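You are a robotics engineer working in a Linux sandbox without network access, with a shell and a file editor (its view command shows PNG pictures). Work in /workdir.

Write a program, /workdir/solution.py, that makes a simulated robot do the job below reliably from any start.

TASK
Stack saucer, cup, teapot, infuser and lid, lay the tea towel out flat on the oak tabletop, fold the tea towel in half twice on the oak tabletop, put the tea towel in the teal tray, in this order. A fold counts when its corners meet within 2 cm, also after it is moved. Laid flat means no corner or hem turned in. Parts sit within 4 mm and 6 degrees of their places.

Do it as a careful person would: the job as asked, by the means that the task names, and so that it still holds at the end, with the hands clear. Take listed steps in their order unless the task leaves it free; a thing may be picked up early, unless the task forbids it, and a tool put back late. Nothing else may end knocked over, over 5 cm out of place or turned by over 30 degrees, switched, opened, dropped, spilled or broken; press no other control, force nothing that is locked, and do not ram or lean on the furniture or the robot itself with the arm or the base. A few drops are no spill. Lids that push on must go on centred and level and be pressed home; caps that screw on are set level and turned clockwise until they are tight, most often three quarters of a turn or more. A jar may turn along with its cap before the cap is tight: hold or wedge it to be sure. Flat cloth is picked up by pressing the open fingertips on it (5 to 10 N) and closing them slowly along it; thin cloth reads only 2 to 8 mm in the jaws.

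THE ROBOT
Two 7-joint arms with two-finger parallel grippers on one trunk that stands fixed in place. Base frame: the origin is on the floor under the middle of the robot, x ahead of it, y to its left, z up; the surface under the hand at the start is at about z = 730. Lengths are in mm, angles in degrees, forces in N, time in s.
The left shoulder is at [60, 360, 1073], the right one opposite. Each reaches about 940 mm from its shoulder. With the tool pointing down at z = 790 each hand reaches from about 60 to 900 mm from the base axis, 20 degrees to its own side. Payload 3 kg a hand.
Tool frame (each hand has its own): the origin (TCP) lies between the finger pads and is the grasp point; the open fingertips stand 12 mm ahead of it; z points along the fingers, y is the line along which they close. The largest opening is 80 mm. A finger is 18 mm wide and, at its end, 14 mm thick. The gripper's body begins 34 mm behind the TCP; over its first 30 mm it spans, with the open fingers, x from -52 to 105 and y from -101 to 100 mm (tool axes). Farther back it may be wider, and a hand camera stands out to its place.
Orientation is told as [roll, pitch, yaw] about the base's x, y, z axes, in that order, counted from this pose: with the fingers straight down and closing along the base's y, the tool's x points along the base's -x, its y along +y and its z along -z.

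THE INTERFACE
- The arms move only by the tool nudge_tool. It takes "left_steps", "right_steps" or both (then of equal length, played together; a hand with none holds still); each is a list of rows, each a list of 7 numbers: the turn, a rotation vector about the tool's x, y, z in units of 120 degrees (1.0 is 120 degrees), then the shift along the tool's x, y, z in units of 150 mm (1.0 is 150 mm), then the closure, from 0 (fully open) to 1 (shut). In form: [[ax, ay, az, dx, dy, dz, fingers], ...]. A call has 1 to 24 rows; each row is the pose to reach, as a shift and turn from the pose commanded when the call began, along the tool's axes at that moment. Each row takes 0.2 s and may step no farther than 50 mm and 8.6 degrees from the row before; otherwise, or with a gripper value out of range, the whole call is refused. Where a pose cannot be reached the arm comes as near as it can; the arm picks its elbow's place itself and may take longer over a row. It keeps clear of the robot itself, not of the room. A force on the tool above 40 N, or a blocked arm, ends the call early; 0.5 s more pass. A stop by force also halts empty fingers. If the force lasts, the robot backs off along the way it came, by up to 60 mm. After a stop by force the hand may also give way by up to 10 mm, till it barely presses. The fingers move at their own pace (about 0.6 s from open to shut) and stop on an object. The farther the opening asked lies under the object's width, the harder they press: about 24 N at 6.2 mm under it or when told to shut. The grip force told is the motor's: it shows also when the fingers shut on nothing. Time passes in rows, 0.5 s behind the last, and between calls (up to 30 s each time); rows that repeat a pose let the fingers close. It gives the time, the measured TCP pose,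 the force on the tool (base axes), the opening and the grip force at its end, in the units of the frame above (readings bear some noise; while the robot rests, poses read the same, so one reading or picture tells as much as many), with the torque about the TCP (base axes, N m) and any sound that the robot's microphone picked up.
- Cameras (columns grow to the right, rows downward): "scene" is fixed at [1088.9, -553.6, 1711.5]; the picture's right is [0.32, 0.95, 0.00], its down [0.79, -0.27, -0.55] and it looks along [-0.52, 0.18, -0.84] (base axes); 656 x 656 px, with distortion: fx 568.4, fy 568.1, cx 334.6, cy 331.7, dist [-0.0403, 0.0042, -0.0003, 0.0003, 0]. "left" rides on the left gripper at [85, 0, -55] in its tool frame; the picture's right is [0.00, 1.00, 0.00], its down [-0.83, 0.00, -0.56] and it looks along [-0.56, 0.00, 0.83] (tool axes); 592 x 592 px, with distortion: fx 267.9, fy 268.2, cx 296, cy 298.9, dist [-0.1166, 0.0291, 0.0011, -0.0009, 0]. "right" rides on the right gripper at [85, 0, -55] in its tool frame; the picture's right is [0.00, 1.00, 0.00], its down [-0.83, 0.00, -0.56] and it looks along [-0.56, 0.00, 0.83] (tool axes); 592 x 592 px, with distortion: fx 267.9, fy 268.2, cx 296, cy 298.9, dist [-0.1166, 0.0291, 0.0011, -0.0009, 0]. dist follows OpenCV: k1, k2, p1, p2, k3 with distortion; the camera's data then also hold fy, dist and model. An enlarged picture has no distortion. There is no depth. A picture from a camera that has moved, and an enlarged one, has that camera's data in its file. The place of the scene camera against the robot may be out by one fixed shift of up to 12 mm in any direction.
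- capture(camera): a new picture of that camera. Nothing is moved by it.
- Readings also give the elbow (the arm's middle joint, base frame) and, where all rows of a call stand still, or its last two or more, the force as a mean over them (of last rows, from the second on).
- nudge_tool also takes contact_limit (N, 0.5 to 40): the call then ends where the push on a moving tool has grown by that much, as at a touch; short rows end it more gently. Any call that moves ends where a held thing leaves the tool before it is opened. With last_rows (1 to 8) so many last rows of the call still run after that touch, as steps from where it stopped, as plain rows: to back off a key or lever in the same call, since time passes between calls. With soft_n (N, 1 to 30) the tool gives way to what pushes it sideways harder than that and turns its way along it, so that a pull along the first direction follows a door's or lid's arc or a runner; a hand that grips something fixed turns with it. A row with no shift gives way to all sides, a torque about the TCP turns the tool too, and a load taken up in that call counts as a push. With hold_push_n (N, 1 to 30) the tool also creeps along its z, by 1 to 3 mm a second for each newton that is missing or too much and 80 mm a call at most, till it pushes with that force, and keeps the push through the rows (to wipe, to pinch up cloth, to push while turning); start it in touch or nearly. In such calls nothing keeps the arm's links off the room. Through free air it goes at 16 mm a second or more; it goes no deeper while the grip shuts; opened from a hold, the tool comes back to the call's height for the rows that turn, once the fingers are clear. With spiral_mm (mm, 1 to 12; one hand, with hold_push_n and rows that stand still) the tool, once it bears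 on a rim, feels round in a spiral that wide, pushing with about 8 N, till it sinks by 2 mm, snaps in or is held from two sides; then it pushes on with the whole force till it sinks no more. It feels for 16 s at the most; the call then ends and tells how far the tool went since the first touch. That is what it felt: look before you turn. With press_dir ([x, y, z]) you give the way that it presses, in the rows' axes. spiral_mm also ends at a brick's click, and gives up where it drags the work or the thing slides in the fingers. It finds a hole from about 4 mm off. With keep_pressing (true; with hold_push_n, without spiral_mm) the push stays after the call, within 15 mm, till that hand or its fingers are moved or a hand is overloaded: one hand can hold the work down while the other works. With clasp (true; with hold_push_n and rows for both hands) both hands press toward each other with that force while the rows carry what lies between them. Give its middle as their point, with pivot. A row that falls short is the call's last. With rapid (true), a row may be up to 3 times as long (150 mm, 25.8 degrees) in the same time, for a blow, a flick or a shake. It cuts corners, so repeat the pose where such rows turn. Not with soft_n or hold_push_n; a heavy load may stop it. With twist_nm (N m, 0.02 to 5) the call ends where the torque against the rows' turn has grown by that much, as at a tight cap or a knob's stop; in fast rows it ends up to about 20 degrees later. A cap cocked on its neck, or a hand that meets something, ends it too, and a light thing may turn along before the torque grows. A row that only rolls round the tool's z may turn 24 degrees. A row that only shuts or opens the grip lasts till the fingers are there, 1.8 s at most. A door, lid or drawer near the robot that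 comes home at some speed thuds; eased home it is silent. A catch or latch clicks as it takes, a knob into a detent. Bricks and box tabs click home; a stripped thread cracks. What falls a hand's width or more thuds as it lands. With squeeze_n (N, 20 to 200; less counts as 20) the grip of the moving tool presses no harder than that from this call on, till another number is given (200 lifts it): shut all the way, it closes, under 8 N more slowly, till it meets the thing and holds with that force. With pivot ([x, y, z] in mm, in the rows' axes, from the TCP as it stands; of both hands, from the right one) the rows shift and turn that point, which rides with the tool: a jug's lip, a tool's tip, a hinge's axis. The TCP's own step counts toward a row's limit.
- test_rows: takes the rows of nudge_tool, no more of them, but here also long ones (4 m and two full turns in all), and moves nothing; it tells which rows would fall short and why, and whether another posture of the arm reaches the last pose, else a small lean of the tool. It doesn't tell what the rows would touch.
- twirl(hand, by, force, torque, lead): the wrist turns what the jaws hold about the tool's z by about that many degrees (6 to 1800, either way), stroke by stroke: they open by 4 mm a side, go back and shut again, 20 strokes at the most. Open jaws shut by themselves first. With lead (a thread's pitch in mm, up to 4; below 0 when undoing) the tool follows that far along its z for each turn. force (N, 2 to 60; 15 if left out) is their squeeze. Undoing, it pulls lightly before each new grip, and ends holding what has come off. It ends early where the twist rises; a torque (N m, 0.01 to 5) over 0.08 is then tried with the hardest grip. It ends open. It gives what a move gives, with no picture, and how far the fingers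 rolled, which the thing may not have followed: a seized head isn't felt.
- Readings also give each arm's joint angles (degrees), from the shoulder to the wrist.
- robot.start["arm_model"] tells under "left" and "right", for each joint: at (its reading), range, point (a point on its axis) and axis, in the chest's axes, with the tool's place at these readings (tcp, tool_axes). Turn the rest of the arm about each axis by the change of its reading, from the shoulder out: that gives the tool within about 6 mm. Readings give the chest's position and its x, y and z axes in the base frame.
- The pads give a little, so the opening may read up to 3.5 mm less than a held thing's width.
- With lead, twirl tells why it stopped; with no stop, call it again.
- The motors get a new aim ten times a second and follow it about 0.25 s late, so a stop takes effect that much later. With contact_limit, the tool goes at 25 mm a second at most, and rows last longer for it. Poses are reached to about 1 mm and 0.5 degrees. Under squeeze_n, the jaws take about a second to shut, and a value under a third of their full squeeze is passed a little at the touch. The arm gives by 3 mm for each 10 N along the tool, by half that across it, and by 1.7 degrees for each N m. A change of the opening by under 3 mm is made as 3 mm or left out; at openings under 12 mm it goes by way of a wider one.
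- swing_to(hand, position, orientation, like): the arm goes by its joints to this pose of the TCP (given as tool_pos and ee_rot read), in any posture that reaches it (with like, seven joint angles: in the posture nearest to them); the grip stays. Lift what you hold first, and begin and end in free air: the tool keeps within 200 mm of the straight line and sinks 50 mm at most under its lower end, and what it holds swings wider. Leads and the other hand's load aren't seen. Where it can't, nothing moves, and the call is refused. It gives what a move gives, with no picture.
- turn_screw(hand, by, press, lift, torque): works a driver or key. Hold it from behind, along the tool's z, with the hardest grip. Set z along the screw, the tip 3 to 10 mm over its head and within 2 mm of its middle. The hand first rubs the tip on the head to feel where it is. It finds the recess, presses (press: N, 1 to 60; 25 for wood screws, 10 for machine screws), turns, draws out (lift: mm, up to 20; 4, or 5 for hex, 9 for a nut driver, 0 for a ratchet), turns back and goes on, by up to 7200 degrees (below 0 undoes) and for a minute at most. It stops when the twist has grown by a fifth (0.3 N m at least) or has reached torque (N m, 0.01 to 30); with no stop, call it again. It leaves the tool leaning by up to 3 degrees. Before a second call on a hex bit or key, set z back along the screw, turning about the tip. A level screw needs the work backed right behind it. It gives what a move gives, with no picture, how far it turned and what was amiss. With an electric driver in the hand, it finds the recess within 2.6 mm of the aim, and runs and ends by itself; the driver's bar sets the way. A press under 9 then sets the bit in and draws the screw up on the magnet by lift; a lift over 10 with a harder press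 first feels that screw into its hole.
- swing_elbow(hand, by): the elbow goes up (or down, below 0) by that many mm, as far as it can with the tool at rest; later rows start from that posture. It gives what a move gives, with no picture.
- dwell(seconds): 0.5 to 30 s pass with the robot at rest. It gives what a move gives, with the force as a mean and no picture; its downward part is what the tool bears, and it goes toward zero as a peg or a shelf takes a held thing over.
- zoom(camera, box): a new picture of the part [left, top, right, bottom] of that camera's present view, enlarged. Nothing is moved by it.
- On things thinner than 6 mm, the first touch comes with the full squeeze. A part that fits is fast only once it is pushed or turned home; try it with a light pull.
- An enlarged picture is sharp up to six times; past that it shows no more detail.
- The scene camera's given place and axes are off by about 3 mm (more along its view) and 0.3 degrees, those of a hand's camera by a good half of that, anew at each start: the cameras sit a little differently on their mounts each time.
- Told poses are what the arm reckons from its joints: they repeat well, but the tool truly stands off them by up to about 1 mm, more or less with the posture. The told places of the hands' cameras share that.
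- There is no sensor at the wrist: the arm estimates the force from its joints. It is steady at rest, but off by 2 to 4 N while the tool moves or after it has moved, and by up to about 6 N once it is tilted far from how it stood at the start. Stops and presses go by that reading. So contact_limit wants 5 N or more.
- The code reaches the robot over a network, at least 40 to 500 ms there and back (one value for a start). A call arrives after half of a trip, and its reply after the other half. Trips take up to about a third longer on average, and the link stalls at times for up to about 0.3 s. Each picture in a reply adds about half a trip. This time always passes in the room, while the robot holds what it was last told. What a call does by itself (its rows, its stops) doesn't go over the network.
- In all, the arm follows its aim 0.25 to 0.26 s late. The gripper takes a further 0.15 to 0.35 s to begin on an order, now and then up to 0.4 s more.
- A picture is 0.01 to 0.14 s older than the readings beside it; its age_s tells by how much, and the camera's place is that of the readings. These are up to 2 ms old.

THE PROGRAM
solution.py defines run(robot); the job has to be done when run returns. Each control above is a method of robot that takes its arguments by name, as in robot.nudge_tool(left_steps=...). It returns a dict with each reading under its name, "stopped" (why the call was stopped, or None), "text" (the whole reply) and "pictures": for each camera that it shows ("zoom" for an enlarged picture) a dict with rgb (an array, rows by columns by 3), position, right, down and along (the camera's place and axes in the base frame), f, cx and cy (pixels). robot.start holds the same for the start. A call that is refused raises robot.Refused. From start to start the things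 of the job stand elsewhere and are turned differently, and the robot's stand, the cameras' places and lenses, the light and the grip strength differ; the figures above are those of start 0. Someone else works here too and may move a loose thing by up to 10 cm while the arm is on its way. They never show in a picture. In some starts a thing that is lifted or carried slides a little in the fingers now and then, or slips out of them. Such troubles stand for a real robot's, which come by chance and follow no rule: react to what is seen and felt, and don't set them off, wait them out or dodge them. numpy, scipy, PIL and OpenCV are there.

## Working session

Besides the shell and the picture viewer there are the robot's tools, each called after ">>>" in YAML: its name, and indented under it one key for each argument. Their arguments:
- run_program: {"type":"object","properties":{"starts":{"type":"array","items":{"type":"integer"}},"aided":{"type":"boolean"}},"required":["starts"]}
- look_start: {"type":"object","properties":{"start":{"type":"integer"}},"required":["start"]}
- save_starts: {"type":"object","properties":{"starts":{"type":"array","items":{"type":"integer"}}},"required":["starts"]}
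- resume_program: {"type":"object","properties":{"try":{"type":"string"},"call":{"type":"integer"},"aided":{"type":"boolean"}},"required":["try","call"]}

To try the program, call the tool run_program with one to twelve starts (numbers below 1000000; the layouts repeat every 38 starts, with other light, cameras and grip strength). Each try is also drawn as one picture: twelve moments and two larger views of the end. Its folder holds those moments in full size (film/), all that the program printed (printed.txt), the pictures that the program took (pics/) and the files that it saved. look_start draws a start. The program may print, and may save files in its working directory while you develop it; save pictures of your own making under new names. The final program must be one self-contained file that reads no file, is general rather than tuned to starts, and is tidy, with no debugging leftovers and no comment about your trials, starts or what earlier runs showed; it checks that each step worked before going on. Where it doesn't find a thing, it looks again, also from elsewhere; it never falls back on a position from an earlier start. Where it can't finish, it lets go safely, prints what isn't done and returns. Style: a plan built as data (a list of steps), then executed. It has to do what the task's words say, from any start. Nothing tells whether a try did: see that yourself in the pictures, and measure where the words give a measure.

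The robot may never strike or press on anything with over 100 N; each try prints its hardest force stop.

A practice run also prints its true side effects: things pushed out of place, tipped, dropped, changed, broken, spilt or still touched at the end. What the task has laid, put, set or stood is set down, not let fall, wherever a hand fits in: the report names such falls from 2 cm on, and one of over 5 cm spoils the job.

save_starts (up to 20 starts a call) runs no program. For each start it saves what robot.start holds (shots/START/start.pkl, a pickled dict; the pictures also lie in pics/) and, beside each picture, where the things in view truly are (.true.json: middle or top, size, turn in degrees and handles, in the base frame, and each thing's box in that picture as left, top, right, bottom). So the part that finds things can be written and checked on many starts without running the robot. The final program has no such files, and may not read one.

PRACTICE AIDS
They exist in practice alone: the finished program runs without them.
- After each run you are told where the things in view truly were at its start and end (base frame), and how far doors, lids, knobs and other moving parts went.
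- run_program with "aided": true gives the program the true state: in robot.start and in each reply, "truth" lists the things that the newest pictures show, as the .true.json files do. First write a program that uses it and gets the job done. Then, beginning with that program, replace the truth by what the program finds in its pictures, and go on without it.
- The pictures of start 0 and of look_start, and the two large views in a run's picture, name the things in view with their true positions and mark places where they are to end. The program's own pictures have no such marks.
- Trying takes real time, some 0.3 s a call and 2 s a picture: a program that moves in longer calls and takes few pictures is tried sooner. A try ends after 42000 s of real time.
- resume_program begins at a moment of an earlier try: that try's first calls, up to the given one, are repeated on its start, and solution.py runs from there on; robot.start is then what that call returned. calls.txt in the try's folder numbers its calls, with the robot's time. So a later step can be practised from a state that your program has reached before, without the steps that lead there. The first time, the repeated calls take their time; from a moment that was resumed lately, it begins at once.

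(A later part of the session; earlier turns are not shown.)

```bash
cd /workdir; cat dev/fold.py
```

```text
# ---------------------------------------------------------------- folding

INSET = 21.0
SCOOP_IN = 18.0
INTO_TRAY = ((160.0, 120.0), (85.0, 125.0), (18.0, 100.0), (-43.0, 55.0), (-39.0, 28.0))
PACKET = TOWEL / 2
HEADINGS = np.arange(-180.0, 180.0, 15.0)


def fold_path(low, brush):
    """The crease's way down, as distances from its end and heights. The hems first brush the table, then trail."""
    return ((low + brush + 30.0, low + 30.0), (low + brush + 10.0, low + 7.0), (low + 10.0, low - 12.0),
            (0.45 * low, 0.6 * low), (0.0, 27.0), (-45.0, 35.0))


@dataclass
class Fold:
    """How a fold is made: the grip, the way down, the size that it gives, and how taut the crease is pulled.

    The half that comes to lie below takes the longer way round the bend, so the pinch leaves it an allowance.
    """
    grip: Grip
    path: tuple
    size: np.ndarray
    pull: float
    allowance: float


FIRST_FOLD = Fold(ONE_LAYER, fold_path(194.0, 55.0), TOWEL / (2, 1) + 4.0, 0.0, 2.2)
SECOND_FOLD = Fold(TWO_LAYERS, fold_path(120.0, 85.0), PACKET[::-1] + 4.0, 3.0, 4.0)


def off_free_table(job, points, margin):
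    """A cost for cloth that lies at these points, near a tray or the table's edge."""
    room = np.minimum(clear_of_trays(job, points), -job.table.outside(TABLE_HALF, points))
    return lacking(room, margin, 3.0) + lacking(job.tray.outside(TRAY_HALF, points), 2.0 * margin, 5.0)


def piece_cost(job, middles, angles, size):
    """The same for whole rectangles of this size, with their first side along the headings."""
    return np.max([off_free_table(job, middles + bearing(angles) * u * size[0] + bearing(angles + 90.0) * v * size[1], 16.0)
                   for u, v in product((-0.5, 0.0, 0.5), repeat=2)], 0)


def creasing_cost(job, middles, angles, length):
    """How badly the hands, back to back, could pinch the ends of lines of this length."""
    costs = []
    for line in (angles, angles + 180.0):
        half, places = bearing(line) * (length / 2 - INSET), at_height(middles, TABLE_Z + 22.0)
        costs.append(stage_cost(job, {"left": (places - half, line), "right": (places + half, line + 180.0)}, 300.0))
    return np.minimum(*costs)


def move_folded(job, frame, goal):
    """Slides the folded towel by its middle from one frame to another, and looks at it there."""
    turned = wrap(goal.angle - frame.angle)
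    slide(job, [(0.0, frame.centre, frame.angle + yaw) for yaw in (0.0, 90.0)], goal.centre - frame.centre, turned)
    job.towel, job.crease = goal.centre, job.crease + turned
    job.outline = see_towel(job, closely=True); miss(job, 'slid')


def check_fold(job, wanted):
    """Checks that the towel's outline is the rectangle that a fold of this size gives."""
    frame, size = job.outline.box(job.crease)
    corners, deepest = job.outline.dents(frame, size)
    note('fold', job.table.local(job.towel), job.table.local(frame.centre), frame.angle - job.table.angle, size, corners, deepest, job.outline.area / wanted.prod(), np.ptp(job.outline.edges_across(frame, 30.0 - size[0] / 2, 15.0)), 'towel'); miss(job, 'fold'); study(job)
    if np.any(np.abs(size - wanted) > (10.0, 15.0)) or max(corners.max(), deepest) > 12.5:
        raise Failed("the towel's edges do not meet")


def line_options(job, ends, gap):
    """Costs and poses for pinching both ends of a line, at best square to it and with the hands back to back."""
    angle, options = heading(ends[1] - ends[0]), []
    ways = [[(0.3 * skew ** 2, end, angle + skew) for skew in (0.0, -9.0, 9.0, -18.0, 18.0)] for end in ends]
    for order in (ways, ways[::-1]):
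        for cost, poses in press_pairs(job, dict(zip(HANDS, order)), gap):
            facing = sum(np.dot(axes[:, 0], np.mean(ends, 0) - p) > 0.0 for p, axes in poses.values())
            options.append((cost + 15.0 * facing, poses))
    return options


def bring_within_reach(job, frame, size):
    """Slides the towel to where both hands can pinch its middle line, the frame's u, if they can't do so well here."""
    middles, angles = job.table.grid(220.0, 140.0, 20.0)[:, :, None], frame.angle + np.arange(-90.0, 91.0, 15.0)
    moving = 60.0 + piece_cost(job, middles, angles, size) + norm(middles - frame.centre) / 10.0 + np.abs(angles - frame.angle) / 5.0
    order = np.argsort(moving + creasing_cost(job, middles, angles, size[0]), axis=None)[RANKS[:11]]
    places = [(0.0, frame)] + [(moving[i, j, k], Frame(middles[i, j, 0], angles[k])) for i, j, k in zip(*np.unravel_index(order, moving.shape))]
    options = []
    for cost, there in places:
        pinches = line_options(job, there.at(np.array([-1.0, 1.0]) * (size[0] / 2 - INSET), 0.0), 60.0)
        options += [(cost + min(more for more, _ in pinches), there, pinches)] if pinches else []
    for cost, there, pinches in sorted(options, key=lambda option: option[0]):
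        with suppress(Stuck):
            reachable(job, sorted(pinches, key=lambda option: option[0])[:2], 60.0)
            break
    else:
        raise Failed("no place was found to fold the towel again")
    note('within', cost, job.table.local(there.centre), there.angle - job.table.angle)
    if there is not frame:
        move_folded(job, frame, there)


def plan_fold(job, hang, path, outlook):
    """Chooses how the hands, as they stand, lay down a towel that hangs so far; outlook gives the costs of what follows."""
    aim = job.rig.aim
    line = aim["right"][0] - aim["left"][0]
    span = norm(line)
    grid = np.meshgrid(np.arange(-260.0, 201.0, 20.0), np.arange(-160.0, 141.0, 20.0), HEADINGS, (1.0, -1.0))
    u, v, angle, side = (x.ravel() for x in grid)
    grips = [yaw_of(aim[hand][1]) - heading(line) for hand in HANDS]
    lays = Lays(*job.table.at(u, v).T[:2], job.table.angle + angle, side, *grips)
    turned = np.abs(wrap(lays.angle - heading(line)))
    costs = turned / 6.0 + norm(lays.at(0.0, path[0][0]) - at_height(aim["left"][0] + line / 2, TABLE_Z)) / 25.0
    costs += piece_cost(job, lays.at(0.0, (path[1][0] - 10.0) / 2), lays.angle, (span + 2 * INSET, path[1][0] + 10.0))
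    best = np.flatnonzero((costs < 100.0) & (turned < 125.0))
    lays = lays[best]
    stages = lays.stages(span, path)
    costs = costs[best] + sum(stage_cost(job, stages[i], upright) for i, upright in ((0, 50.0), (2, 50.0), (4, 150.0), (5, 10.0))) / 2
    for hand in HANDS:
        roll = wrist_roll(hand, *stages[0][hand]) - wrist_roll(hand, aim[hand][0], yaw_of(aim[hand][1]))
        costs += IMPOSSIBLE * (np.abs(roll) > 170.0)
    costs += outlook(lays.at(0.0, hang / 2 - 16.0), lays.onward())
    lift = raised(job, HANDS, path[0][1] + 5.0)
    return lays[choose(job, "lay the fold down", costs, lambda index: legs_through(job, [lift] + lays[index].stages(span, path)))]


def lay_fold(job, lay, path, pull):
    """Lifts the pinched line, pulling it taut by so much, till both halves hang together, and lays them down."""
    line = job.rig.aim["right"][0] - job.rig.aim["left"][0]
    lift = {hand: (p + unit(line) * side * pull / 2, yaw)
            for side, (hand, (p, yaw)) in zip((-1, 1), raised(job, HANDS, path[0][1] + 5.0).items())}
    *stages, tipping = lay.stages(norm(line) + pull, path)
    convey(job, [lift], step=30.0); miss(job, 'hang', lay.onward())
    convey(job, stages, step=28.0); miss(job, 'down', lay.onward())
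    release(job, HANDS, 24.0, [tipping])


def fold(job, angle, way, outlook):
    """Folds the towel on the middle line that runs about along a heading, and checks the outline that this gives.

    A pleat that has not taken every layer is smoothed out and made again with a harder push.
    """
    grip = way.grip
    for push in grip.push + np.array([0.0, 5.0, 8.0]):
        frame, size = job.outline.box(angle)
        reach = size[0] / 2 - INSET
        ends = [frame.at(u, job.outline.edges_across(frame, u * 0.8).mean()) for u in (-reach, reach)]
        note('ends', [job.table.local(e) for e in ends], 'towel')
        poses = reachable(job, line_options(job, ends, grip.gap), grip.gap)
        job.go(above(poses, grip.gap))
        lay = plan_fold(job, way.size[0], way.path, outlook)
        back = bearing(heading(poses["right"][0] - poses["left"][0]) + 90.0 * lay.side)
        poses = {hand: (p + back * way.allowance, axes) for hand, (p, axes) in poses.items()}
        if pinch(job, poses, replace(grip, push=push)):
            break
        miss(job, 'thin')
        release(job, HANDS, grip.narrow)
        press(job, poses, grip.narrow, push, grip.gap + 6.0)
        release(job, HANDS, grip.gap + 6.0)
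        job.outline = see_towel(job, closely=True); miss(job, 'smoothed')
    else:
        raise Failed("the towel's middle line was not gripped")
    miss(job, 'pinched', heading(-back))
    job.crease = float(lay.onward())
    lay_fold(job, lay, way.path, way.pull)
    job.towel = lay.at(0.0, way.size[0] / 2 - 16.0)
    job.outline = see_towel(job, closely=True)
    check_fold(job, way.size)


def fold_across(job):
    """Folds the flat towel so that its short edges meet, at best with its far end on top, since that may curl up."""
    def outlook(middles, creases):
        return np.minimum(creasing_cost(job, middles, creases, PACKET[0]), 80.0) + 10.0 * bearing(creases) @ job.table.u + 10.0

    fold(job, job.table.angle + 90.0, FIRST_FOLD, outlook)


def tray_frame(job):
    """The teal tray's frame, with v pointing to the free part of the table."""
    return Frame(job.tray.centre, job.table.angle + wrap(job.tray.angle - job.table.angle, 180.0))


def boarding_cost(job, middles, creases):
    """How far packets lie from the place beside the tray, with the crease toward it, from which they go in."""
    tray = tray_frame(job)
    return np.minimum(np.abs(wrap(creases - tray.angle + 90.0)) / 2.0, 25.0) + norm(middles - tray.at(0.0, 220.0)) / 15.0


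def fold_again(job):
    """Folds the towel at right angles to its first crease."""
    bring_within_reach(job, *job.outline.box(job.crease))
    fold(job, job.crease, SECOND_FOLD, partial(boarding_cost, job))


def board_tray(job, tray):
    """Takes the packet by its last crease and draws it over the rim into the tray. Tells whether it was gripped."""
    frame, size = job.outline.box(job.crease)
    if abs(wrap(frame.angle - tray.angle + 90.0)) > 20.0 or abs(tray.local(frame.centre)[0]) > 50.0:
        move_folded(job, frame, Frame(tray.at(0.0, 225.0), tray.angle - 90.0))
        frame, size = job.outline.box(job.crease)
    grip = frame.at(size[0] / 2 - SCOOP_IN, 0.0)
    options = [option for hand in HANDS for option in press_poses(job, hand, [(0.0, grip, frame.angle + 90.0)], SCOOP.gap)]

    def stages_of(poses):
        (hand, (p, axes)), = poses.items()
        yaw = yaw_of(axes) + tray.angle - 90.0 - frame.angle
        return [{hand: (p + UP * 25.0, yaw_of(axes))}] + [{hand: (tray.at(0.0, v, h), yaw)} for v, h in INTO_TRAY]

    poses = reachable(job, [(cost + sum(stage_cost(job, x) for x in stages_of(poses)[1:4]), poses) for cost, poses in options], SCOOP.gap)
    gripped = pinch(job, poses, SCOOP)
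    miss(job, 'scoop')
    if gripped:
        convey(job, stages_of(poses)[:3], step=20.0); miss(job, 'rim'); convey(job, stages_of(poses)[3:], step=20.0); miss(job, 'in')
        job.towel = tray.centre
    release(job, list(poses), 26.0)
    return gripped


def put_away(job):
    """Puts the packet in the tray and checks that it lies there as it was folded."""
    see_tray(job)
    tray = tray_frame(job)
    for _ in range(3):
        if board_tray(job, tray):
            break
        job.outline = see_towel(job, closely=True)
        check_fold(job, SECOND_FOLD.size)
    else:
        raise Failed("the packet was not gripped")
    job.outline = see_towel(job, closely=True)
    frame, size = job.outline.box(tray.angle - 90.0)
    note('tray', tray.local(job.outline.rim).min(0)[:2], tray.local(job.outline.rim).max(0)[:2], size, *job.outline.dents(frame, size), 'towel'); miss(job, 'tray'); study(job)
    if tray.outside(TRAY_HALF, job.outline.rim).max() > 3.0 or job.outline.area < 0.85 * PACKET.prod():
        raise Failed("the towel does not lie inside the tray")
```

```bash
cd /workdir; cat dev/core.py
```

```text
import re
import time
from contextlib import suppress
from dataclasses import dataclass, replace
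from functools import partial
from itertools import combinations, product

import cv2
import numpy as np
from scipy import ndimage, optimize
from scipy.spatial.transform import Rotation

HANDS = ("left", "right")
TABLE_Z = 730.0
UP = np.array([0.0, 0.0, 1.0])
TOOL_DOWN = np.diag([-1.0, 1.0, -1.0])
SHOULDER = {"left": np.array([60.0, 360.0, 1073.0]), "right": np.array([60.0, -360.0, 1073.0])}
CAMERA_AT = np.array([85.0, 0.0, -55.0])
CAMERA_AXES = np.array([[0.0, 1.0, 0.0], [-0.8281, 0.0, -0.5606], [-0.5606, 0.0, 0.8281]])
TIP = 12.0
OPEN = 80.0
HAND_BODY = np.array([(x, y, z) for x in (-35, 35) for y in (-101, -50, 0, 50, 101) for z in (-34, -100)]
                     + [(x, y, z) for x in (-52, 70, 105) for y in (-22, 22) for z in (-34, -85)]
                     + [(55 * np.cos(a), 55 * np.sin(a), z) for a in np.arange(8) * np.pi / 4 for z in (-140, -210)])
BALLS = np.array([50.0, 50.0, 42.0, 55.0, 62.0, 65.0, 60.0, 60.0, 65.0, 70.0, 105.0])
WRIST, ELBOW = 5, 8
LEANS = np.array(sorted(np.arange(-36.0, 66.0, 4.0), key=abs))
IMPOSSIBLE = 1e4


# ---------------------------------------------------------------- geometry

def norm(v):
    return np.linalg.norm(v, axis=-1)


def unit(v):
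    v = np.asarray(v, float)
    return v / np.maximum(norm(v), 1e-9)[..., None]


def wrap(angle, period=360.0):
    return (angle + period / 2) % period - period / 2


def heading(v):
    return np.degrees(np.arctan2(v[..., 1], v[..., 0]))


def bearing(angle):
    angle = np.radians(angle)
    return np.stack([np.cos(angle), np.sin(angle), 0.0 * angle], -1)


def lacking(value, wanted, scale=10.0):
    """A cost that grows as a value falls short of what is wanted."""
    return (np.maximum(wanted - value, 0.0) / scale) ** 2


def ramp(x, low, high):
    return np.clip((x - low) / (high - low), 0.0, 1.0)


def at_height(p, z):
    return np.asarray(p, float) * [1.0, 1.0, 0.0] + UP * z


def turn(axis, angle):
    x, y, z = unit(axis)
    cross = np.array([[0.0, -z, y], [z, 0.0, -x], [-y, x, 0.0]])
    return np.eye(3) + np.sin(np.radians(angle)) * cross + (1 - np.cos(np.radians(angle))) * cross @ cross


def tipped(axis):
    """The shortest turn that takes the vertical to this axis."""
    return turn((-axis[1], axis[0], 0.0), np.degrees(np.arccos(np.clip(axis[2], -1, 1))))


def angle_between(a, b):
    return float(np.degrees(Rotation.from_matrix(a.T @ b).magnitude()))


def tool_axes(yaw, lean=0.0, toward=None):
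    """Fingers down at this yaw, then leant so that they point toward the given heading."""
    toward = yaw if toward is None else toward
    return turn(bearing(toward - 90), lean) @ turn(UP, yaw) @ TOOL_DOWN


def yaw_of(axes):
    """The yaw that tool_axes was given for these axes."""
    return heading(tipped(-axes[:, 2]).T @ axes[:, 1]) - 90.0


def other(hand):
    return "left" if hand == "right" else "right"


def azimuth(hand, p):
    return heading(p - SHOULDER[hand])


def wrist_roll(hand, p, yaw):
    """How far the last joint stands from the middle of its range at this yaw (it ends at 164)."""
    return wrap(yaw - azimuth(hand, p) - (45.0 if hand == "right" else -45.0))


def wrist_centre(hand, p, pointing):
    """Where the arm's wrist is when the fingers point this way at p."""
    forearm = unit(bearing(azimuth(hand, p - 207.0 * pointing)) - 0.3 * UP)
    return p - 207.0 * pointing - 88.0 * unit(forearm - pointing * np.sum(forearm * pointing, -1, keepdims=True))


def spare_reach(hand, p, pointing=-UP):
    """How far the arm is from being fully stretched or fully bent."""
    distance = norm(wrist_centre(hand, p, pointing) - SHOULDER[hand])
    return np.minimum(distance - 228.0, 712.0 - distance)


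def strain(hand, p, axes):
    """A cost that grows as a pose nears the limits of the arm and is huge beyond them."""
    spare = (spare_reach(hand, p, axes[:, 2]) / 40.0, (160.0 - abs(wrist_roll(hand, p, yaw_of(axes)))) / 30.0)
    return sum(30.0 * lacking(x, 1.0, 1.0) + (x < 0) * IMPOSSIBLE for x in spare)


def pointing_for_reach(hand, p, aside=0.0):
    """The way the tool points at p with the least lean along the arm, and whether it reaches at all."""
    p, leans = p[..., None, :], np.radians(LEANS)[:, None]
    pointings = unit(bearing(azimuth(hand, p)) * np.sin(leans) - UP * np.cos(leans) + (aside * np.ones(3))[..., None, :])
    spare = np.minimum(spare_reach(hand, p, pointings), 10.0)
    return np.take_along_axis(pointings, np.argmax(spare, -1)[..., None, None], -2)[..., 0, :], spare.max(-1) > 5.0


def leant_for_reach(hand, p, yaw, aside=0.0):
    return tipped(-pointing_for_reach(hand, p, aside)[0]) @ tool_axes(yaw)


def tool_sides(pointing, yaw):
    """The ways from a tool's axis to its camera and along which it closes."""
    across = unit(np.cross(bearing(yaw), pointing))
    return np.cross(across, pointing), across


def arm_balls(hand, p, pointing, yaw):
    """The middles of balls, with the radii BALLS, that cover the arm from the gripper to the shoulder.

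    The wrist's housing stands out to the arm's left.
    """
    shoulder, wrist = SHOULDER[hand], wrist_centre(hand, p, pointing)
    outward, distance = unit(wrist - shoulder), np.clip(norm(wrist - shoulder), 100.0, 718.0)[..., None]
    along = (326.0 ** 2 - 393.0 ** 2 + distance ** 2) / (2 * distance)
    elbow = shoulder + outward * along + unit(UP - outward * outward[..., 2:]) * np.sqrt(326.0 ** 2 - along ** 2)
    body, (camera, across) = p - 66.0 * pointing, tool_sides(pointing, yaw)
    forearm = np.linspace(wrist + 25.0 * unit(np.cross(UP, outward)), elbow, 4)
    return np.stack(np.broadcast_arrays(body - 62.0 * across, body + 62.0 * across, body + 70.0 * camera, p - 130.0 * pointing,
                                        p - 207.0 * pointing, *forearm, (elbow + shoulder) / 2, shoulder), -2)


def wrist_bend(hand, p, axes):
    """How far the tool is bent down from the forearm's axis. Bent up, the wrist may flip over on its way back."""
    balls, outward = posed_balls(hand, p, axes), bearing(azimuth(hand, p))
    forearm, tool = (np.degrees(np.arctan2(v @ outward, -v[2])) for v in (balls[WRIST] - balls[ELBOW], axes[:, 2]))
    return forearm - tool - 12.0


def posed_balls(hand, p, axes):
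    return arm_balls(hand, p, axes[:, 2], yaw_of(axes))


def arm_gap(first, second):
    """How far the balls of two arms stay apart; a single point stands for a shoulder."""
    radii = BALLS[:, None] + BALLS[-second.shape[-2]:]
    return (norm(first[..., :, None, :] - second[..., None, :, :]) - radii).min((-1, -2))


def crowding(first, second):
    """A cost that grows as the two arms near each other."""
    gap = arm_gap(first, second)
    return lacking(gap, 100.0, 12.0) + lacking(gap, 40.0, 3.0) + (gap < 5.0) * IMPOSSIBLE


def column_cost(balls):
    """A cost that grows as a hand nears the columns that the arms stand on."""
    hand = balls[..., :5, :]
    room = np.min([norm((hand - top)[..., :2]) - BALLS[:5] for top in SHOULDER.values()], 0)
    return lacking(np.maximum(room, hand[..., 2] - 1050.0).min(-1), 125.0, 3.0)


def hand_points(p, axes, gap):
    """Points on the outside of the fingers, the gripper, its camera and the wrist."""
    fingers = [(x, side * (gap / 2 + y), z) for x in (-9, 9) for side in (-1, 1)
               for y, z in ((0, TIP), (14, TIP), (22, -15))]
    return p + np.vstack([fingers, HAND_BODY]) @ axes.T


# ---------------------------------------------------------------- cameras

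class View:
    """A picture with its camera model. A hand's camera is given the opening of its fingers.

    tones holds redness, yellowness and brightness, all logarithmic so that shade changes only the last.
    """

    def __init__(self, picture, gap=None):
        self.rgb = np.asarray(picture["rgb"])
        self.origin = np.asarray(picture["position"], float)
        self.axes = np.array([picture["right"], picture["down"], picture["along"]], float)
        self.focal = np.array([picture["f"], picture.get("fy") or picture["f"]], float)
        self.centre = np.array([picture["cx"], picture["cy"]], float)
        dist = picture.get("dist")
        self.dist = np.zeros(5) if dist is None else np.asarray(dist, float)
        self.gap = gap
        r, g, b = np.moveaxis(np.log(cv2.GaussianBlur(self.rgb.astype(np.float32), (0, 0), 0.7) + 4.0), -1, 0)
        self.tones = np.stack([r - g, g - b, (r + g + b) / 3], -1)

    def distort(self, xy):
        k1, k2, p1, p2, k3 = self.dist
        x, y = xy[..., 0], xy[..., 1]
        r2 = np.minimum(x * x + y * y, 6.0)
        k = 1 + r2 * (k1 + r2 * (k2 + r2 * k3))
        return np.stack([x * k + 2 * p1 * x * y + p2 * (r2 + 2 * x * x),
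                         y * k + p1 * (r2 + 2 * y * y) + 2 * p2 * x * y], -1)

    def slopes(self, points):
        local = (np.asarray(points, float) - self.origin) @ self.axes.T
        return local[..., :2] / np.maximum(local[..., 2:], 1e-3)

    def project(self, points):
        return self.distort(self.slopes(points)) * self.focal + self.centre

    def sample(self, image, points):
        """The image's values at these points, and which of them lie in the picture clear of the hand."""
        xy = self.slopes(points)
        pixels = self.distort(xy) * self.focal + self.centre
        seen = np.all((pixels >= 1) & (pixels <= np.array(self.rgb.shape[1::-1]) - 2), -1)
        if self.gap is not None:
            across, down = np.abs(xy[..., 0]), xy[..., 1]
            beside = across * (100.0 - 45.0 * np.clip(down - 0.3, 0, 1)) - self.gap / 2
            seen &= (down < 0.2) | ((down < 0.72) & ((beside < -3.0) | (beside > 22.0 + 45.0 * (down - 0.2))))
        flat = np.clip(pixels, -9, 9999).reshape(-1, 2).astype(np.float32)
        padded = np.resize(flat, (len(flat) // 1024 + 1, 1024, 2))
        values = cv2.remap(image, padded, None, cv2.INTER_LINEAR, borderMode=cv2.BORDER_REPLICATE)
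        return values.reshape(-1, *image.shape[2:])[:len(flat)].reshape(seen.shape + image.shape[2:]), seen


# ---------------------------------------------------------------- motion

class Rig:
    """The robot, driven by absolute poses in the base frame."""

    def __init__(self, robot):
        self.robot = robot
        self.reading = robot.start
        self.aim = {hand: self.pose(hand) for hand in HANDS}
        self.gap = {hand: self.width(hand) if self.width(hand) > 10 else 0.0 for hand in HANDS}
        self.cast = {}

    def call(self, control, **arguments):
        reply = getattr(self.robot, control)(**arguments)
        if "left_tool_pos" in reply:
            self.reading = reply
        return reply

    def pose(self, hand):
        rotation = Rotation.from_euler("xyz", self.reading[hand + "_ee_rot"], degrees=True)
        return np.array(self.reading[hand + "_tool_pos"], float), rotation.as_matrix() @ TOOL_DOWN

    def width(self, hand):
        return float(self.reading[hand + "_width"])

    def force(self, hand):
        return np.array(self.reading.get(hand + "_mean force", self.reading[hand + "_wrist_force"]), float)

    def view(self, camera, picture):
        view = View(picture, self.width(camera) if camera in HANDS else None)
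        view.tones -= self.cast.get(camera, 0.0)
        return view

    def capture(self, camera):
        return self.view(camera, self.call("capture", camera=camera)["pictures"][camera])

    def zoom(self, hand, point, radius):
        """An enlarged picture of the hand's camera that shows so many mm round a point."""
        p, axes = self.pose(hand)
        lens = View(self.robot.start["pictures"][hand])
        local = CAMERA_AXES @ (axes.T @ (point - p) - CAMERA_AT)
        half = float(np.clip(lens.focal[0] * radius * norm(local) / local[2] ** 2, 50, 290))
        middle = np.clip(lens.distort(local[:2] / local[2]) * lens.focal + lens.centre, half, lens.rgb.shape[0] - half)
        box = [int(x) for x in (*(middle - half), *(middle + half))]
        return self.view(hand, self.call("zoom", camera=hand, box=box)["pictures"]["zoom"])

    def samples(self, legs, step, swing):
        """Cuts legs ({hand: (position, axes, gap)}, None = as before) into rows that the arms may take."""
        hands = [hand for hand in HANDS if any(hand in leg for leg in legs)]
        now = {hand: (*self.aim[hand], self.gap[hand]) for hand in hands}
        rows = []
        for leg in legs:
            goal = {}
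            for hand in hands:
                wanted = tuple(leg.get(hand, ())) + (None,) * 3
                goal[hand] = tuple(old if new is None else new for old, new in zip(now[hand], wanted))
            count = leg.get("rows", 1)
            for hand in hands:
                count = max(count, norm(goal[hand][0] - now[hand][0]) / step,
                            angle_between(now[hand][1], goal[hand][1]) / swing)
            count = int(np.ceil(count - 0.01))
            for share in np.arange(1, count + 1) / max(count, 1):
                row = {}
                for hand in hands:
                    (p, axes, gap), (q, goal_axes, goal_gap) = now[hand], goal[hand]
                    spin = Rotation.from_matrix(axes.T @ goal_axes).as_rotvec()
                    row[hand] = (p + (q - p) * share, axes @ Rotation.from_rotvec(spin * share).as_matrix(),
                                 gap + (goal_gap - gap) * share)
                rows.append(row)
            now = goal
        return rows

    def steps(self, hand, rows):
        """A hand's rows as the robot takes them, with turns that go on past half a round."""
        (origin, base), spin, steps = self.aim[hand], np.zeros(3), []
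        for p, axes, gap in (row[hand] for row in rows):
            short = Rotation.from_matrix(base.T @ axes).as_rotvec(degrees=True)
            spin = min(short, short - 360.0 * unit(short), key=lambda option: norm(option - spin))
            closure = np.clip(round(1 - gap / OPEN, 6), 0, 1)
            steps.append([float(v) for v in (*spin / 120.0, *base.T @ (p - origin) / 150.0, closure)])
        return steps

    def near(self, row, slack):
        """Whether the hands stand within so many mm of a row's poses, and a third as many degrees."""
        return all(norm(self.pose(hand)[0] - p) < slack and angle_between(self.pose(hand)[1], axes) < slack / 3.0
                   for hand, (p, axes, _) in row.items())

    def play(self, legs, step=48.0, swing=8.4, persist=0, slack=15.0, **options):
        """Runs the legs and tells whether the hands got to their end.

        A call ends early where soft cloth shifts in the fingers as if it were lost, or where a row falls a little
        short; persist goes on so many times.
        """
        rows = self.samples(legs, step, swing)
        while rows:
            part, rows = rows[:21], rows[21:]
            reply = self.call("nudge_tool", **{hand + "_steps": self.steps(hand, part) for hand in part[0]}, **options)
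            lost = re.search(r"row (\d+).*left the tool", reply["stopped"] or "")
            short = re.search(r"as far as the arm can: row (\d+)", reply["text"])
            exact = self.near(part[-1], 15.0) and not (reply["stopped"] or short or "hold_push_n" in options)
            for hand, (p, axes, gap) in part[-1].items():
                self.aim[hand], self.gap[hand] = (p, axes) if exact else self.pose(hand), gap
            if reply["stopped"] or not self.near(part[-1], slack):
                done = min(int((lost or short or (0, 1))[1]), len(part))
                if not (persist and (lost or short and not reply["stopped"] and self.near(part[done - 1], 30.0))):
                    return False
                rows, persist = self.samples(part[done - bool(lost):] + rows, step, swing), persist - 1
        return True

    def shortfall(self, legs):
        """How badly the arms would miss these legs: the mm by which one row falls short, thrice unless it is the last."""
        gaps = [arm_gap(*(posed_balls(hand, *row.get(hand, self.aim[hand])[:2]) for hand in HANDS))
                for row in [{}] + self.samples(legs, 60.0, 30.0)]
        if min(gaps) < min(-5.0, gaps[0] - 3.0):
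            return np.inf
        rows = self.samples(legs, 1500.0, 200.0)[:24]
        reply = self.call("test_rows", **{hand + "_steps": self.steps(hand, rows) for hand in rows[0]})
        misses = [re.match(r"row (\d+) .*?short by ([\d.]+)", str(reply[key])) for key in reply if "would fall short" in key]
        return sum((float(miss[2]) + 1.0) * (1 if int(miss[1]) == len(rows) else 3) if miss else np.inf for miss in misses)

    def can(self, legs):
        return self.shortfall(legs) == 0

    def swing(self, hand, p, axes, posture):
        """Goes by the joints to a pose in free air, in the posture nearest to the given one, if there is a way."""
        orientation = Rotation.from_matrix(axes @ TOOL_DOWN).as_euler("xyz", degrees=True)
        try:
            self.call("swing_to", hand=hand, position=p.tolist(), orientation=orientation.tolist(), like=posture)
        except self.robot.Refused:
            return
        self.aim[hand] = self.pose(hand)

    def twisted(self, hand):
        """Whether the upper arm has turned so far about itself that the elbow can't be counted on to stay up."""
        return abs(self.reading[hand + "_joint angles"][2]) > 60.0

    def unflip(self, hand):
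        """Turns a wrist back that has flipped over, rising as it does so."""
        joints, (p, axes) = list(self.reading[hand + "_joint angles"]), self.aim[hand]
        if abs(joints[4]) > 110.0 and joints[5] < 0.0:
            joints[4:6], p = (0.0, 60.0), at_height(p, max(p[2], TABLE_Z + 330.0))
            self.swing(hand, p, leant_for_reach(hand, p, yaw_of(axes)), joints)

    def raise_elbows(self, *hands):
        """Brings elbows that have drifted sideways back up, where the plans expect them."""
        for hand in hands:
            if norm(self.reading[hand + "_elbow"] - posed_balls(hand, *self.aim[hand])[ELBOW]) > 45.0:
                self.call("swing_elbow", hand=hand, by=120.0)

    def settle(self, *hands):
        """Lets the hands come to rest and counts further steps from where they truly are."""
        self.play([{hand: () for hand in hands}])
        for hand in hands:
            self.aim[hand] = self.pose(hand)

    def route(self, hand, start, goal, gap=None, parts=4):
        """Poses from start to goal that keep off the shoulder and turn the wrist the way its joint allows."""
        ends = [(norm(p[:2] - SHOULDER[hand][:2]), azimuth(hand, p), p[2], wrist_roll(hand, p, yaw_of(axes)),
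                 *axes[:, 2]) for p, axes in (start, goal)]
        poses = []
        for radius, angle, z, roll, *pointing in np.linspace(*np.array(ends), parts + 1)[1:-1]:
            p = at_height(SHOULDER[hand] + bearing(angle) * radius, z)
            yaw = roll - wrist_roll(hand, p, 0.0)
            axes = tipped(-unit(pointing)) @ tool_axes(yaw)
            poses.append((p, axes if spare_reach(hand, p, axes[:, 2]) > 4.0 else leant_for_reach(hand, p, yaw), gap))
        return poses + [(*goal, gap)]

    def move(self, hand, *poses, **options):
        return self.play([{hand: pose} for pose in poses], **options)
```

```bash
cd /workdir; cat /tmp/ms.py | head -30; for s in 570 572 574 575 578 577 596 579; do echo "== $s"; awk '/^#/{n=substr($1,2)+0} /> flat /{print n, $0}' runs/069_start$s/log.txt | sed -E 's/   > flat//; s/\.[0-9]+//g; s/TRUE.*\]\]//' | cut -c1-150; done
```

```text
# montage of the scene zooms taken at MISS notes: ms.py out size words runs...
import sys,re,cv2,numpy as np
out,size,words=sys.argv[1],int(sys.argv[2]),sys.argv[3].split(',')
rows=[]
for run in sys.argv[4:]:
    run,_,skip=run.partition(':'); skip=int(skip or 0)
    n=0; found=[]
    for l in open('/workdir/runs/%s/log.txt'%run):
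        if l.startswith('#'): n=int(l.split()[0][1:])
        m=re.match(r'   > MISS (\w+)',l)
        if m and n>=skip and len(found)<len(words) and m[1]==words[len(found)]: found.append((n,m[1]))
    ims=[]
    for n,w in found:
        im=cv2.resize(cv2.imread('/workdir/runs/%s/shots/%03d.png'%(run,n)),(size,size),interpolation=cv2.INTER_AREA)
        cv2.putText(im,'%s %d %s'%(run[-3:],n,w),(4,16),0,0.5,(0,0,255),1); ims.append(im)
    ims+=[np.zeros((size,size,3),np.uint8)]*(len(words)-len(ims)); rows.append(np.hstack(ims))
cv2.imwrite(out,np.vstack(rows))
== 570
213  [-81, -47, 0] -0 [402, 276] [7, 5, 30, 8] 21 [7, 6, 24, 5]  1
308  [-79, -40, 0] -0 [400, 275] [6, 4, 6, 19] 13 [6, 4, 4, 19]  0
431  [-80, -38, 0] -2 [400, 277] [4, 5, 7, 9] 7 [3, 4, 7, 7]  0
540  [-80, -41, 0] -0 [402, 277] [4, 8, 8, 9] 7 [4, 7, 6, 9]  0
666  [-80, -42, 0] -0 [399, 277] [6, 6, 7, 38] 27 [5, 5, 8, 15]  0
779  [-82, -53, 0] 4 [399, 272] [5, 5, 7, 18] 13 [4, 4, 8, 16]  0
== 572
298  [-82, -34, 0] 0 [400, 274] [2, 7, 8, 4] 5 [5, 7, 7, 4]  1
333  [-79, -36, 0] 0 [401, 274] [2, 6, 8, 4] 6 [5, 6, 8, 4]  1
380  [-77, -31, 0] -0 [402, 274] [1, 6, 9, 4] 6 [4, 7, 7, 2]  1
452  [-82, -29, 0] -0 [400, 275] [1, 8, 8, 3] 6 [3, 8, 8, 3]  1
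486  [-78, -32, 0] 0 [401, 274] [0, 7, 9, 2] 6 [3, 7, 8, 3]  0
566  [-78, -33, 0] -0 [400, 274] [0, 7, 8, 6] 6 [2, 6, 8, 3]  0
== 574
292  [-75, -25, 0] -0 [396, 272] [2, 2, 26, 5] 17 [3, 6, 25, 2]  1
397  [-76, -23, 0] 0 [397, 272] [5, 2, 24, 5] 17 [5, 4, 24, 2]  1
462  [-78, -16, 0] -3 [396, 269] [5, 1, 5, 15] 10 [4, 3, 5, 15]  0
664  [-77, -23, 0] -1 [396, 271] [4, 6, 5, 8] 6 [4, 12, 5, 5]  1
== 575
307  [-77, -47, 0] 0 [396, 272] [4, 1, 1, 4] 4 [4, 4, 3, 3]  1
441  [-76, -28, 0] 0 [395, 268] [5, 0, 3, 30] 21 [4, 4, 1, 23]  0
550  [-78, -27, 0] -0 [395, 271] [2, 1, 2, 25] 17 [2, 2, 0, 23]  0
644  [-75, -31, 0] 2 [394, 270] [3, 1, 3, 33] 22 [3, 1, 1, 21]  0
776  [-77, -26, 0] 0 [395, 272] [1, 3, 1, 5] 3 [3, 4, 1, 3]  0
== 578
591  [-77, -44, 0] -1 [393, 272] [6, 5, 0, 7] 7 [5, 5, 1, 1]  0
801  [-75, -45, 0] -2 [394, 273] [3, 8, 1, 2] 5 [4, 7, 1, 2]  1
979  [-80, -51, 0] 2 [396, 272] [6, 6, 3, 43] 31 [5, 5, 2, 20]  0
== 577
269  [-78, -41, 0] -1 [396, 273] [6, 1, 5, 2] 3 [6, 2, 4, 1]  1
432  [-80, -56, 0] 0 [397, 271] [3, 1, 9, 10] 7 [2, 2, 10, 8]  0
465  [-78, -46, 0] 0 [396, 274] [4, 3, 8, 3] 5 [4, 4, 7, 2]  0
498  [-79, -44, 0] -0 [397, 275] [1, 3, 6, 4] 4 [1, 4, 5, 5]  1
702  [-80, -54, 0] 1 [397, 270] [5, 0, 2, 5] 4 [6, 3, 1, 2]  0
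== 596
433  [-73, -39, 0] -0 [398, 274] [3, 6, 8, 1] 5 [6, 5, 7, 1]  1
468  [-80, -50, 0] 0 [400, 277] [6, 3, 2, 7] 4 [5, 2, 2, 5]  1
807  [-80, -42, 0] 0 [399, 273] [4, 0, 1, 9] 7 [5, 3, 1, 6]  0
== 579
207  [-79, -42, 0] -0 [393, 270] [0, 4, 4, 3] 2 [2, 3, 2, 5]  0
392  [-80, -54, 0] 2 [394, 269] [4, 1, 3, 8] 6 [5, 3, 4, 6]  1
516  [-78, -48, 0] 0 [394, 270] [4, 0, 3, 8] 7 [4, 5, 4, 7]  1
550  [-76, -49, 0] 1 [394, 270] [3, 1, 4, 6] 5 [3, 5, 5, 5]  1
755  [-78, -48, 0] 0 [393, 269] [4, 1, 4, 7] 6 [5, 3, 5, 6]  1
```

```bash
cd /workdir; cat /tmp/cr.py; cat /tmp/off.py; cat dev/poses.py | head -30
```

```text
# crops round the towel from saved pictures: cr.py cols size RUN:N ...
import sys,pickle,cv2,numpy as np
cols,size=int(sys.argv[1]),int(sys.argv[2]); ims=[]
for a in sys.argv[3:]:
    run,n=a.split(':'); f='/workdir/runs/%s/shots/%03d'%(run,int(n)); im=cv2.imread(f+'.png'); d=pickle.load(open(f+'.pkl','rb'))
    if d['control']=='capture' and d['camera']!='scene':
        x=im.astype(float); m=((np.log(x[...,1]+4)*2-np.log(x[...,0]+4)-np.log(x[...,2]+4))>0.7).astype(np.uint8)
        k,lab,st,_=cv2.connectedComponentsWithStats(m)
        if k>1:
            i=1+np.argmax(st[1:,4]); x0,y0,w,h=st[i,:4]; r=max(w,h)//2+14; cx,cy=x0+w//2,y0+h//2
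            im=cv2.copyMakeBorder(im,400,400,400,400,0)[cy-r+400:cy+r+400,cx-r+400:cx+r+400]
    im=cv2.resize(im,(size,size),interpolation=cv2.INTER_CUBIC if im.shape[0]<size else cv2.INTER_AREA); cv2.putText(im,a[-9:],(4,16),0,0.5,(0,0,255),1); ims.append(im)
ims+=[np.zeros_like(ims[0])]*(-len(ims)%cols)
cv2.imwrite('/workdir/view/a.png',np.vstack([np.hstack(ims[i:i+cols]) for i in range(0,len(ims),cols)]))
import sys, pickle, numpy as np
G={'__name__':'sol'}; exec(compile(open('/workdir/solution.py').read(),'solution.py','exec'),G); globals().update({k:v for k,v in G.items() if not k.startswith('__')})
class R:
    class Refused(Exception): pass
    start=pickle.load(open('/workdir/shots/4/start.pkl','rb'))
def mk(n):
    G['START']=n; job=Job(R()); G['setup'](job); G['JOB'][:]=[job]
    for h in HANDS:
        a=50. if h=='left' else -50.; job.rig.aim[h]=(at_height(SHOULDER[h]+bearing(a)*350,1090.),tool_axes(a))
    return job
POSES = {0: ([561.0, -400.0], 0.0, [493.0, -701.0], -2.0), 1: ([711.0, -50.0], 0.0, [643.0, -353.0], -1.0), 2: ([644.0, 78.0], 45.0, [783.0, -198.0], 47.0), 3: ([611.0, -50.0], 0.0, [537.0, -345.0], -3.0), 4: ([611.0, -400.0], 0.0, [490.0, -695.0], -5.0), 5: ([611.0, -400.0], 0.0, [543.0, -700.0], 1.0), 6: ([611.0, -50.0], 0.0, [524.0, -345.0], 5.0), 7: ([661.0, 0.0], 0.0, [622.0, -304.0], -3.0), 8: ([561.0, -400.0], 0.0, [475.0, -712.0], 0.0), 9: ([680.0, 43.0], 45.0, [825.0, -234.0], 46.0), 10: ([644.0, 149.0], 45.0, [824.0, -87.0], 46.0), 11: ([711.0, -50.0], 0.0, [607.0, -350.0], 1.0), 12: ([680.0, 114.0], 45.0, [817.0, -166.0], 43.0), 13: ([680.0, 43.0], 45.0, [823.0, -226.0], 47.0), 14: ([680.0, 43.0], 45.0, [812.0, -248.0], 42.0), 15: ([611.0, -50.0], 0.0, [533.0, -353.0], -3.0), 16: ([611.0, -50.0], 0.0, [519.0, -351.0], 0.0), 17: ([661.0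, 0.0], 0.0, [623.0, -301.0], -2.0), 18: ([680.0, 43.0], 45.0, [851.0, -217.0], 45.0), 19: ([611.0, -50.0], 0.0, [524.0, -347.0], -5.0), 20: ([680.0, 114.0], 45.0, [836.0, -144.0], 42.0), 21: ([611.0, -50.0], 0.0, [521.0, -358.0], -2.0), 22: ([680.0, 43.0], 45.0, [845.0, -197.0], 46.0), 23: ([680.0, 43.0], 45.0, [839.0, -238.0], 45.0), 24: ([680.0, 43.0], 45.0, [853.0, -209.0], 47.0), 25: ([611.0, -50.0], 0.0, [498.0, -354.0], -1.0), 26: ([511.0, -50.0], 0.0, [436.0, -351.0], 0.0), 27: ([511.0, -50.0], 0.0, [438.0, -351.0], 1.0), 28: ([661.0, 0.0], 0.0, [580.0, -306.0], -3.0), 29: ([644.0, 78.0], 45.0, [803.0, -178.0], 40.0), 30: ([680.0, 43.0], 45.0, [847.0, -207.0], 40.0), 31: ([680.0, 43.0], 45.0, [829.0, -221.0], 45.0), 32: ([511.0, -350.0], 0.0, [416.0, -652.0], 4.0), 33: ([661.0, 0.0], 0.0, [557.0, -295.0], -6.0), 34: ([644.0, 78.0], 45.0, [787.0, -205.0], 49.0), 35: ([611.0, -50.0], 0.0, [560.0, -340.0], -3.0), 36: ([680.0, 43.0], 45.0, [845.0, -198.0], 46.0), 37: ([680.0, 43.0], 45.0, [828.0, -227.0], 40.0)}

def setup(job):
    c, a, b, ba = POSES[START % 38]; job.table = tb = Frame((*c, 0), a)
    job.tray = Frame((*b, 0), ba) if b else Frame(tb.at(-80, -300), a)
    job.tea_tray = Frame(tb.at(-71, 278), tb.angle); z = 4.
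    for p in PARTS: job.placings[p] = Placing(tb.at(-176, 230, z), UP, tb.angle); z += p.seat
    job.placings[SAUCER] = Placing(tb.at(-176, 230, 4.), UP); job.towel = tb.at(-80, -20)
    job.placings[Part('other', 110., 72., 0, (), ())] = Placing(tb.at(0, 290, 4.), UP)
def true_outline(job):
    C = np.array(truth(job.rig, 'tea towel')['own_corners'], float); o = Outline.__new__(Outline)
    if np.cross(C[1] - C[0], C[2] - C[1])[2] < 0: C = C[::-1]
    o.rim = np.vstack([np.linspace(C[i], C[(i + 1) % 4], int(norm(C[i] - C[(i + 1) % 4]) / 2), endpoint=False) for i in range(4)]); o.middle = C.mean(0)
    return o
def miss(job, what, angle=None):
    C = np.array(truth(job.rig, 'tea towel')['own_corners'], float)
    if START >= 0 and 'scene' in job.rig.robot.start['pictures'] and 'Mock' not in str(type(job.rig.robot)):
        x, y = np.clip(View(job.rig.robot.start['pictures']['scene']).project(np.array(truth(job.rig, 'tea towel')['centre'], float)), 85, 570)
        job.rig.call('zoom', camera='scene', box=[int(x - 80), int(y - 80), int(x + 80), int(y + 80)])
    if angle is None: angle = job.table.angle if job.crease is None else job.crease
    L = Frame(C.mean(0), angle).local(C); f = lambda v: str(np.round(v).astype(int).tolist()).replace(' ', '')
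    D = [norm(C[i] - C[j]) for i, j in ((0, 3), (1, 2), (0, 1), (3, 2), (0, 2), (1, 3))]
    log('   > MISS', what, f(L), 'f1', f(D[:2]), 'max', int(max(D)), 'top', int(truth(job.rig, 'tea towel').get('top_z', 0) - 730), 'w', [job.rig.width(h) for h in HANDS if job.holds(h)], 't', job.rig.reading['time_s'])
```

```bash
cd /workdir; python /tmp/cr.py 3 520 069_start572:298 069_start572:566 069_start570:431 069_start570:540 069_start574:664 069_start578:801 069_start596:433 069_start579:516 069_start577:465
```

```text
(no output)
```

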